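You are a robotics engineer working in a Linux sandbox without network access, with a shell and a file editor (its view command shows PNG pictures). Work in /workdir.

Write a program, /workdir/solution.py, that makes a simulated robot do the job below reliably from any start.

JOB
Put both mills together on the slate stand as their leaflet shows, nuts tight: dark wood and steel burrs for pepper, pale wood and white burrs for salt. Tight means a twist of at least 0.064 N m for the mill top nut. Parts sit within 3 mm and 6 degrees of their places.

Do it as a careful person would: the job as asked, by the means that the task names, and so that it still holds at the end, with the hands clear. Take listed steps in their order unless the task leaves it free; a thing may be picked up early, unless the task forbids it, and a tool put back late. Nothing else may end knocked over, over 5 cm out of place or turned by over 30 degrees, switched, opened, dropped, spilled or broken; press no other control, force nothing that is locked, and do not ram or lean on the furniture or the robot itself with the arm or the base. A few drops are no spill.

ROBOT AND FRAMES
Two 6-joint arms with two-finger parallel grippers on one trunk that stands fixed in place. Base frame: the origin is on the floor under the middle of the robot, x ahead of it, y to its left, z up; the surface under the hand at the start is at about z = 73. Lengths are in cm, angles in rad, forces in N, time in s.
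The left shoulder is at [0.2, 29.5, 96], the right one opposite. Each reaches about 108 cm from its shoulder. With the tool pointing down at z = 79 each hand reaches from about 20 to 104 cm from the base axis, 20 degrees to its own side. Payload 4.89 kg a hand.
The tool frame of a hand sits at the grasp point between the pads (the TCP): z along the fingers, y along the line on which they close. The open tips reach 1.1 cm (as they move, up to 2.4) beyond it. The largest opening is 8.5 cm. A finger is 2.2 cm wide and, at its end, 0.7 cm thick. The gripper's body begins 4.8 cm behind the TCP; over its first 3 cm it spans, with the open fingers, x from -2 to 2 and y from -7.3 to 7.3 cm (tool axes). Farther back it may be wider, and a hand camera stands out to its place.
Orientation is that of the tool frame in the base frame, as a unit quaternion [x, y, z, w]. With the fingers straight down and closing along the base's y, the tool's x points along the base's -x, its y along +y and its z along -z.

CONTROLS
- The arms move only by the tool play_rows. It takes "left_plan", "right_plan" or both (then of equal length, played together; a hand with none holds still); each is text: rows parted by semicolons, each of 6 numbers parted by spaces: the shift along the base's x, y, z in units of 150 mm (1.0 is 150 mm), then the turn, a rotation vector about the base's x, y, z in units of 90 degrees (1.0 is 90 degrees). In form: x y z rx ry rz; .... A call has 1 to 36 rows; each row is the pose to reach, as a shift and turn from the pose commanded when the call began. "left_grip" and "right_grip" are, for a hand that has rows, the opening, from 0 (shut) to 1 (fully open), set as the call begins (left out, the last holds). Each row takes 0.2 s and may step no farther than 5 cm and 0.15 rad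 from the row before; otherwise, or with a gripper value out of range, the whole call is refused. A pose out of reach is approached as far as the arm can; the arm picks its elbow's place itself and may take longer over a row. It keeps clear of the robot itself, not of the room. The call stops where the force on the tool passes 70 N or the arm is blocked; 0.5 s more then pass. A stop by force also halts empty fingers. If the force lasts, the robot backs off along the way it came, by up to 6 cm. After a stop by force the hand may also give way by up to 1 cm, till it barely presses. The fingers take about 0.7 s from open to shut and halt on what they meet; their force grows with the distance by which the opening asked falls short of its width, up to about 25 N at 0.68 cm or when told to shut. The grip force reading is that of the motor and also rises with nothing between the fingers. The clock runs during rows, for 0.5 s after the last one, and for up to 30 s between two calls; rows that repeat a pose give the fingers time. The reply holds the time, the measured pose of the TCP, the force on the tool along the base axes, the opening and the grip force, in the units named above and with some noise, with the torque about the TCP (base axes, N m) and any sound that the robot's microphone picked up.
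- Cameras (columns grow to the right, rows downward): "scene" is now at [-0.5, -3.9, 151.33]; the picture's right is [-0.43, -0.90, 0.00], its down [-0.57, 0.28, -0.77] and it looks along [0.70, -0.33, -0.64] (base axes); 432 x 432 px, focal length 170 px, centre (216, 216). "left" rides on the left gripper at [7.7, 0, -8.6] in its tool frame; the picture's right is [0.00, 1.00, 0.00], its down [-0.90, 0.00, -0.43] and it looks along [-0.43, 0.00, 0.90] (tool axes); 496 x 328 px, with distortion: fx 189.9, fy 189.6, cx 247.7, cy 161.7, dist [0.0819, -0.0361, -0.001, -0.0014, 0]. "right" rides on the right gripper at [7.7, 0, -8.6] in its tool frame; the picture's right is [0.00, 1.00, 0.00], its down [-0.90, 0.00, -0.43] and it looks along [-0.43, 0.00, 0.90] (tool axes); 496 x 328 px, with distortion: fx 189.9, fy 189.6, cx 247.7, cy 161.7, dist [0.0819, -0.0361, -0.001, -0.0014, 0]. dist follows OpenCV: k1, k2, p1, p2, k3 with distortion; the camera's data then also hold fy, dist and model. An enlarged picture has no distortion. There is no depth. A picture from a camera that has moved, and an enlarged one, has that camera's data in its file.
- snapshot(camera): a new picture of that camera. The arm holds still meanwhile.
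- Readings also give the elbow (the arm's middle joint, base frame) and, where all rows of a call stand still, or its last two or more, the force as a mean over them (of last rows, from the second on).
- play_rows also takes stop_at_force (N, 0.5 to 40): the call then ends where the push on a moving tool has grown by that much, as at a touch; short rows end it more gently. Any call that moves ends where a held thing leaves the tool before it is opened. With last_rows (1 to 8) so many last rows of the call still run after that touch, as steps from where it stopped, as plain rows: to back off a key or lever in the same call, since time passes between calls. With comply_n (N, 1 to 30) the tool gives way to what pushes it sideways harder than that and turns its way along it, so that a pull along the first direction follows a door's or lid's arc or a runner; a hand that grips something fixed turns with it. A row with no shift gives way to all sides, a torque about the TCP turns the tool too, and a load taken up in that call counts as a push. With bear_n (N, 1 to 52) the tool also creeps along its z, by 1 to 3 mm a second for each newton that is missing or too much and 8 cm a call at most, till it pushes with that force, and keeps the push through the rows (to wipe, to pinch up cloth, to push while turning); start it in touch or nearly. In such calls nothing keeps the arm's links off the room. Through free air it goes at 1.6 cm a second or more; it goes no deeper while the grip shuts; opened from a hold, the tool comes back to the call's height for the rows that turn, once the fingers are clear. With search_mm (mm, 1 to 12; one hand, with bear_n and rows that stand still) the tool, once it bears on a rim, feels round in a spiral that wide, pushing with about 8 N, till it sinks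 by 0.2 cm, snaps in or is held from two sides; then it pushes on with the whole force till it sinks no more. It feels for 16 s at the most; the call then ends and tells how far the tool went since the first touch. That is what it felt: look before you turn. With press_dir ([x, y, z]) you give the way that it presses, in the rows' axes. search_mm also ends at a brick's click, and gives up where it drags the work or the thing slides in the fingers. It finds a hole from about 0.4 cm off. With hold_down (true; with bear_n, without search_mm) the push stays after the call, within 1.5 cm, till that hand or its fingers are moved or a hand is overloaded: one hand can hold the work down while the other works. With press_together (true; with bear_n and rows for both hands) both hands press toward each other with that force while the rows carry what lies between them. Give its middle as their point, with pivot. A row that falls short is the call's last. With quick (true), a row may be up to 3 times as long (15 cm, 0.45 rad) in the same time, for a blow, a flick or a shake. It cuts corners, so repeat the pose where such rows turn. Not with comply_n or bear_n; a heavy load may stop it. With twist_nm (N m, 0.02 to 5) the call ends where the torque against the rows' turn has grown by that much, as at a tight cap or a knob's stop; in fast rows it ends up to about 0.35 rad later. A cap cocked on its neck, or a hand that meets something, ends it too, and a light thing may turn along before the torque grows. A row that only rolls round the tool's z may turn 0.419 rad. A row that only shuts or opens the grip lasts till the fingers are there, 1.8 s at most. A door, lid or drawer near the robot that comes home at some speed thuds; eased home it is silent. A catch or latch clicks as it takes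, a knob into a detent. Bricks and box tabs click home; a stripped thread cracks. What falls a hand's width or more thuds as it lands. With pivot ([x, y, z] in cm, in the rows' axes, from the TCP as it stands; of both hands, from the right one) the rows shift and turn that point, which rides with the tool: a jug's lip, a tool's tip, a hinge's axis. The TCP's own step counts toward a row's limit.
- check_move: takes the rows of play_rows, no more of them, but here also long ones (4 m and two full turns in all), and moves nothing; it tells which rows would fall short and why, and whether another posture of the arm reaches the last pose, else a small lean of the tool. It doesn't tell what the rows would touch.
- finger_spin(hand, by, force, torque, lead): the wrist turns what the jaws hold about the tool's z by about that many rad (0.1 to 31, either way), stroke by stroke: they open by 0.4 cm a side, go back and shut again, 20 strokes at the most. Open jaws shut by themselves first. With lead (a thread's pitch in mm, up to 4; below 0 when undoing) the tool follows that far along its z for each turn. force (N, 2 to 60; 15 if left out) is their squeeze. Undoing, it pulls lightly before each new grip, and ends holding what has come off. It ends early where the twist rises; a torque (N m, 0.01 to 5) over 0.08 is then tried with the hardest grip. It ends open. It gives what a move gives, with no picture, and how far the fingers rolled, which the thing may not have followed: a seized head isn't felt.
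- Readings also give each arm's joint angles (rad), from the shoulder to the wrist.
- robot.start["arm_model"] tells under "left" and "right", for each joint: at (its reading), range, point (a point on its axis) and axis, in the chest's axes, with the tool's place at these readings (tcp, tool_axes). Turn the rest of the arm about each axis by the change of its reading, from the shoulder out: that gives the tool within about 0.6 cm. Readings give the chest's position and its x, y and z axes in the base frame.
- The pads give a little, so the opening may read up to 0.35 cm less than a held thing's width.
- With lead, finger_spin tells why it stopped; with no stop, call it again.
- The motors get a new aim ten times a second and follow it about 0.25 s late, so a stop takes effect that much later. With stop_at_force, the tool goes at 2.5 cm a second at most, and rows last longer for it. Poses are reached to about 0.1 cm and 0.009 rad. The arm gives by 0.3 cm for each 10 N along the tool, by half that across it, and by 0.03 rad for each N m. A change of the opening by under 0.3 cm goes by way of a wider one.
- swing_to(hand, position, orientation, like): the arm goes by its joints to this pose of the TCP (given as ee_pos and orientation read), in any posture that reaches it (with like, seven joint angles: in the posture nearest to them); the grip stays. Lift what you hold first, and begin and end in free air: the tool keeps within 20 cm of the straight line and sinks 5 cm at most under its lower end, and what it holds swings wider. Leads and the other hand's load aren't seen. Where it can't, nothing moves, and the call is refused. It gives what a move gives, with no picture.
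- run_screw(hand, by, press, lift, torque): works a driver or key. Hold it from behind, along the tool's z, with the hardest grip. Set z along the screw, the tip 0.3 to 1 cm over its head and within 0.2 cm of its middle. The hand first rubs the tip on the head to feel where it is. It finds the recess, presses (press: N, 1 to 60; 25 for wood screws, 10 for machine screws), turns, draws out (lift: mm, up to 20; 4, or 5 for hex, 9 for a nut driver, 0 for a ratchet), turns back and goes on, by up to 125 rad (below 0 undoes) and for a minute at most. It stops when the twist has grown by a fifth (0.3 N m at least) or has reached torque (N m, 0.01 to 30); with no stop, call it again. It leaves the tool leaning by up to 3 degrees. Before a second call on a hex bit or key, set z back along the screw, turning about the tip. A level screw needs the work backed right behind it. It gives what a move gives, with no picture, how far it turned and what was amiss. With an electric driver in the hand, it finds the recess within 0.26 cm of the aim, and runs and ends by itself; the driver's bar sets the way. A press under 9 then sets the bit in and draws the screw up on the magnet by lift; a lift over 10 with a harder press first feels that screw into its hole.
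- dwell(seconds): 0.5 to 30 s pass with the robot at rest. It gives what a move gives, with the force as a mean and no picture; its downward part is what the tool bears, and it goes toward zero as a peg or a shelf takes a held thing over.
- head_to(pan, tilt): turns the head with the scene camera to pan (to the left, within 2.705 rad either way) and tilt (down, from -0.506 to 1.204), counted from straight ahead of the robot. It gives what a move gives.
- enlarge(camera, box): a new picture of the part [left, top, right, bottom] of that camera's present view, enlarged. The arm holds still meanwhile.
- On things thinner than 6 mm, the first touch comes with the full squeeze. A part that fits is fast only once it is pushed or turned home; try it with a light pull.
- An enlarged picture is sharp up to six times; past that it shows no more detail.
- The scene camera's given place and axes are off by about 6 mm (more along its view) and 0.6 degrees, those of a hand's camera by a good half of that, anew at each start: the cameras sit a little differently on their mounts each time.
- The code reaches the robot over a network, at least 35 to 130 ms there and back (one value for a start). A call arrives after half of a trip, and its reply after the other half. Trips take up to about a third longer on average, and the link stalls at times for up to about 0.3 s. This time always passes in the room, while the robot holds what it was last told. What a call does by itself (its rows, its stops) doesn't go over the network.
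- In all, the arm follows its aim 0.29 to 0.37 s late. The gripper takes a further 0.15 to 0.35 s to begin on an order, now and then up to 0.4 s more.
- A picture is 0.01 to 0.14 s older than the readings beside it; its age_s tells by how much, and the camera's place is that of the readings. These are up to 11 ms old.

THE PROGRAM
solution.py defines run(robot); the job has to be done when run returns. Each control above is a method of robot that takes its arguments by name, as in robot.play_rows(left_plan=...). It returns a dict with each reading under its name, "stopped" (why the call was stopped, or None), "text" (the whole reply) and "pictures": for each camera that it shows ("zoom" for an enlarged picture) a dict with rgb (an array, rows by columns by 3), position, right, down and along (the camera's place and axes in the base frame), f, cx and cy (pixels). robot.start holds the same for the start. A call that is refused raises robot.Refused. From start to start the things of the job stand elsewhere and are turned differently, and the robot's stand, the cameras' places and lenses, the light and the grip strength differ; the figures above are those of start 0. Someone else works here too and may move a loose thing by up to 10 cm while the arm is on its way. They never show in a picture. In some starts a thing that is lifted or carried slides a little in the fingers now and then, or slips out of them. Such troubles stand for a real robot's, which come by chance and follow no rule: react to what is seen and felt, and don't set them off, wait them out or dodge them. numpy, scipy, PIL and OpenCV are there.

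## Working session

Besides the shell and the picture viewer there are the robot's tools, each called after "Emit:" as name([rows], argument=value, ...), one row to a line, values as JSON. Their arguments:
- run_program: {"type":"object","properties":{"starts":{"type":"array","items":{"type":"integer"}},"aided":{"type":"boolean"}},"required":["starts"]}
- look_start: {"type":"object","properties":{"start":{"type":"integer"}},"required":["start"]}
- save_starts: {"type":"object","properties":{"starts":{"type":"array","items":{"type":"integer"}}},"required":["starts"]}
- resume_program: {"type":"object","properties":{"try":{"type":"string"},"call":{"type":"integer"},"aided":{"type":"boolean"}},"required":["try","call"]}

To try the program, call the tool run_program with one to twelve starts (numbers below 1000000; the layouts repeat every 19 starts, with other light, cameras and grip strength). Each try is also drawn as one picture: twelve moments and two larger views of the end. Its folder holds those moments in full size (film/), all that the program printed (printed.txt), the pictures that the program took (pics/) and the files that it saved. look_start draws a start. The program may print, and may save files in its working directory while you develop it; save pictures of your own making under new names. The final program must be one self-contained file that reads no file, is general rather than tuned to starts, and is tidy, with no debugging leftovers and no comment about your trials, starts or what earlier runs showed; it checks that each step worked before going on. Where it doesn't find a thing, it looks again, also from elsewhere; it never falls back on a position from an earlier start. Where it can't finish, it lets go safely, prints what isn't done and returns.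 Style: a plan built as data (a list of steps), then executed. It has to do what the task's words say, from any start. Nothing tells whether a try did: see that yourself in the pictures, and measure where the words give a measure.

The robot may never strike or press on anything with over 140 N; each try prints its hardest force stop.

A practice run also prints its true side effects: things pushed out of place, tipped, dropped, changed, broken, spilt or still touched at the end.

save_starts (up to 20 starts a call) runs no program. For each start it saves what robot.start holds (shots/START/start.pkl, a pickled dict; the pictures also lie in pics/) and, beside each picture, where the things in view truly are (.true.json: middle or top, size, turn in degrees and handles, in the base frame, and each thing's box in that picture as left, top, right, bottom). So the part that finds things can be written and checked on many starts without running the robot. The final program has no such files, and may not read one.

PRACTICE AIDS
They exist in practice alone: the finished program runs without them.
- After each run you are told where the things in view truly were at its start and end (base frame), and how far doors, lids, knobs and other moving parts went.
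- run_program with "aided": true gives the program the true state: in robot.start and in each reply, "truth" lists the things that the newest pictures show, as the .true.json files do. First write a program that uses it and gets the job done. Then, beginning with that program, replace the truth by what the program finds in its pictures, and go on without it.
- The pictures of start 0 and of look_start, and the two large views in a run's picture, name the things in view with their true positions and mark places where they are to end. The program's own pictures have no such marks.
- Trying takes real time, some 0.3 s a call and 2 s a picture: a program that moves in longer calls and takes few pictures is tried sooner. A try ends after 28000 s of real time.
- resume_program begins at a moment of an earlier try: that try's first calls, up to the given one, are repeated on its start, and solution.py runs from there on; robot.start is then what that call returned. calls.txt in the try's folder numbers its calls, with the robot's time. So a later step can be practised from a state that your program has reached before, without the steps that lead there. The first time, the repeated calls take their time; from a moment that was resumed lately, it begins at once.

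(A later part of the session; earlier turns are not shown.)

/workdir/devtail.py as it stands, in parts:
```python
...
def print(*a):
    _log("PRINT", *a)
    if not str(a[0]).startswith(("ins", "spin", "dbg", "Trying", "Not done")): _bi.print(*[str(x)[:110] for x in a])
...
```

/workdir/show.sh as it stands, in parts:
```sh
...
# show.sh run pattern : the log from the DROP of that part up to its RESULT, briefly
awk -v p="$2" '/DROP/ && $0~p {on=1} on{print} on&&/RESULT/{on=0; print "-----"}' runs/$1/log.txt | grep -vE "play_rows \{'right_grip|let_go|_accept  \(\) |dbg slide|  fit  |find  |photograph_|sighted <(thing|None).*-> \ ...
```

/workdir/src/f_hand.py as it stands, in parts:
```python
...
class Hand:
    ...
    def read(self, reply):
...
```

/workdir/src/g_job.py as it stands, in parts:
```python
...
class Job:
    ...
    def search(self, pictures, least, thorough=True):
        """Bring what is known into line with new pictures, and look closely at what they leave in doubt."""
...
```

View /workdir/runs/018_start101/film.png

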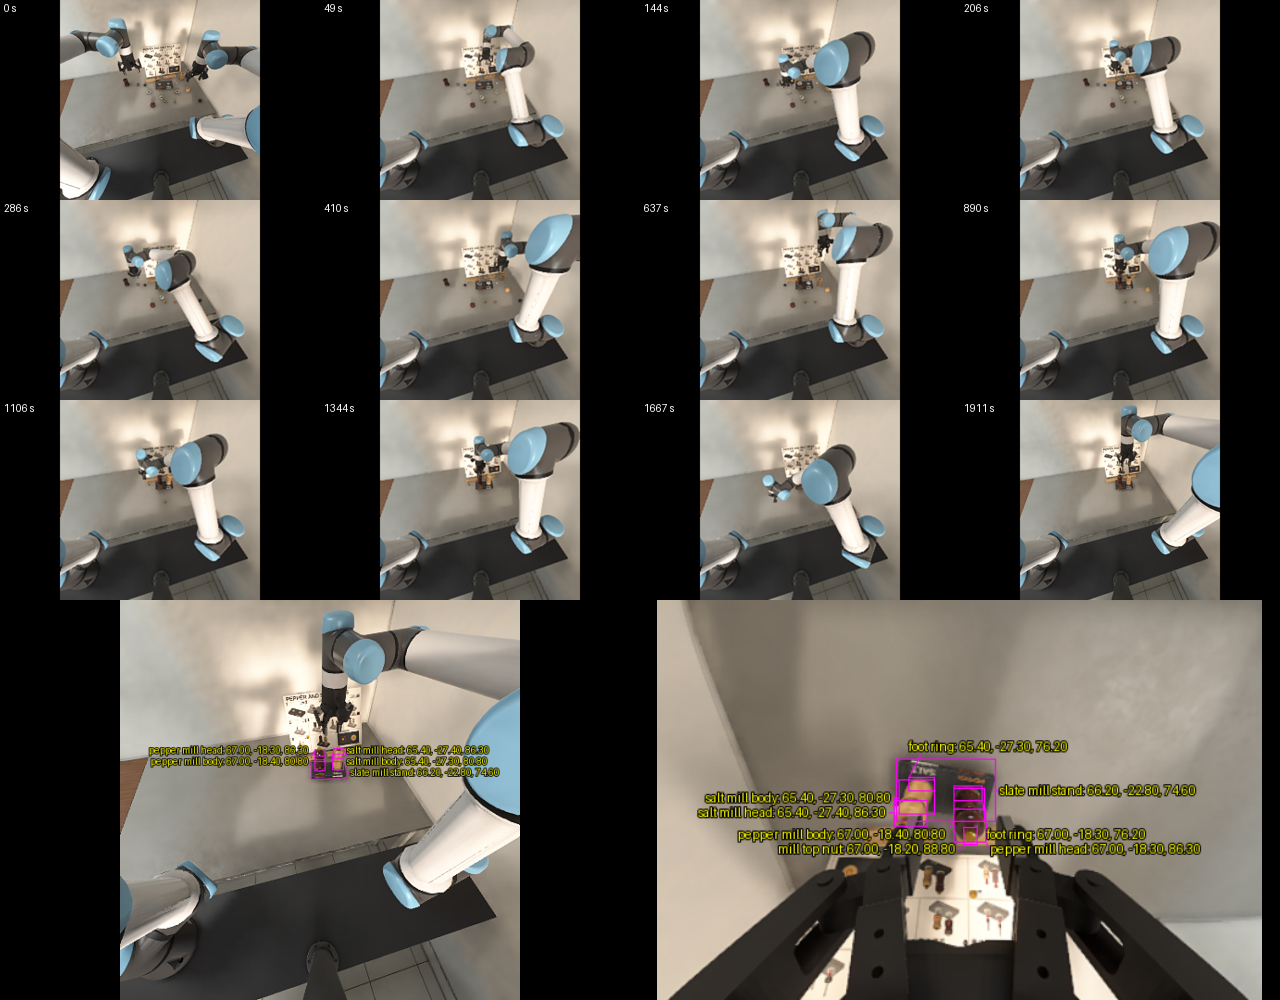

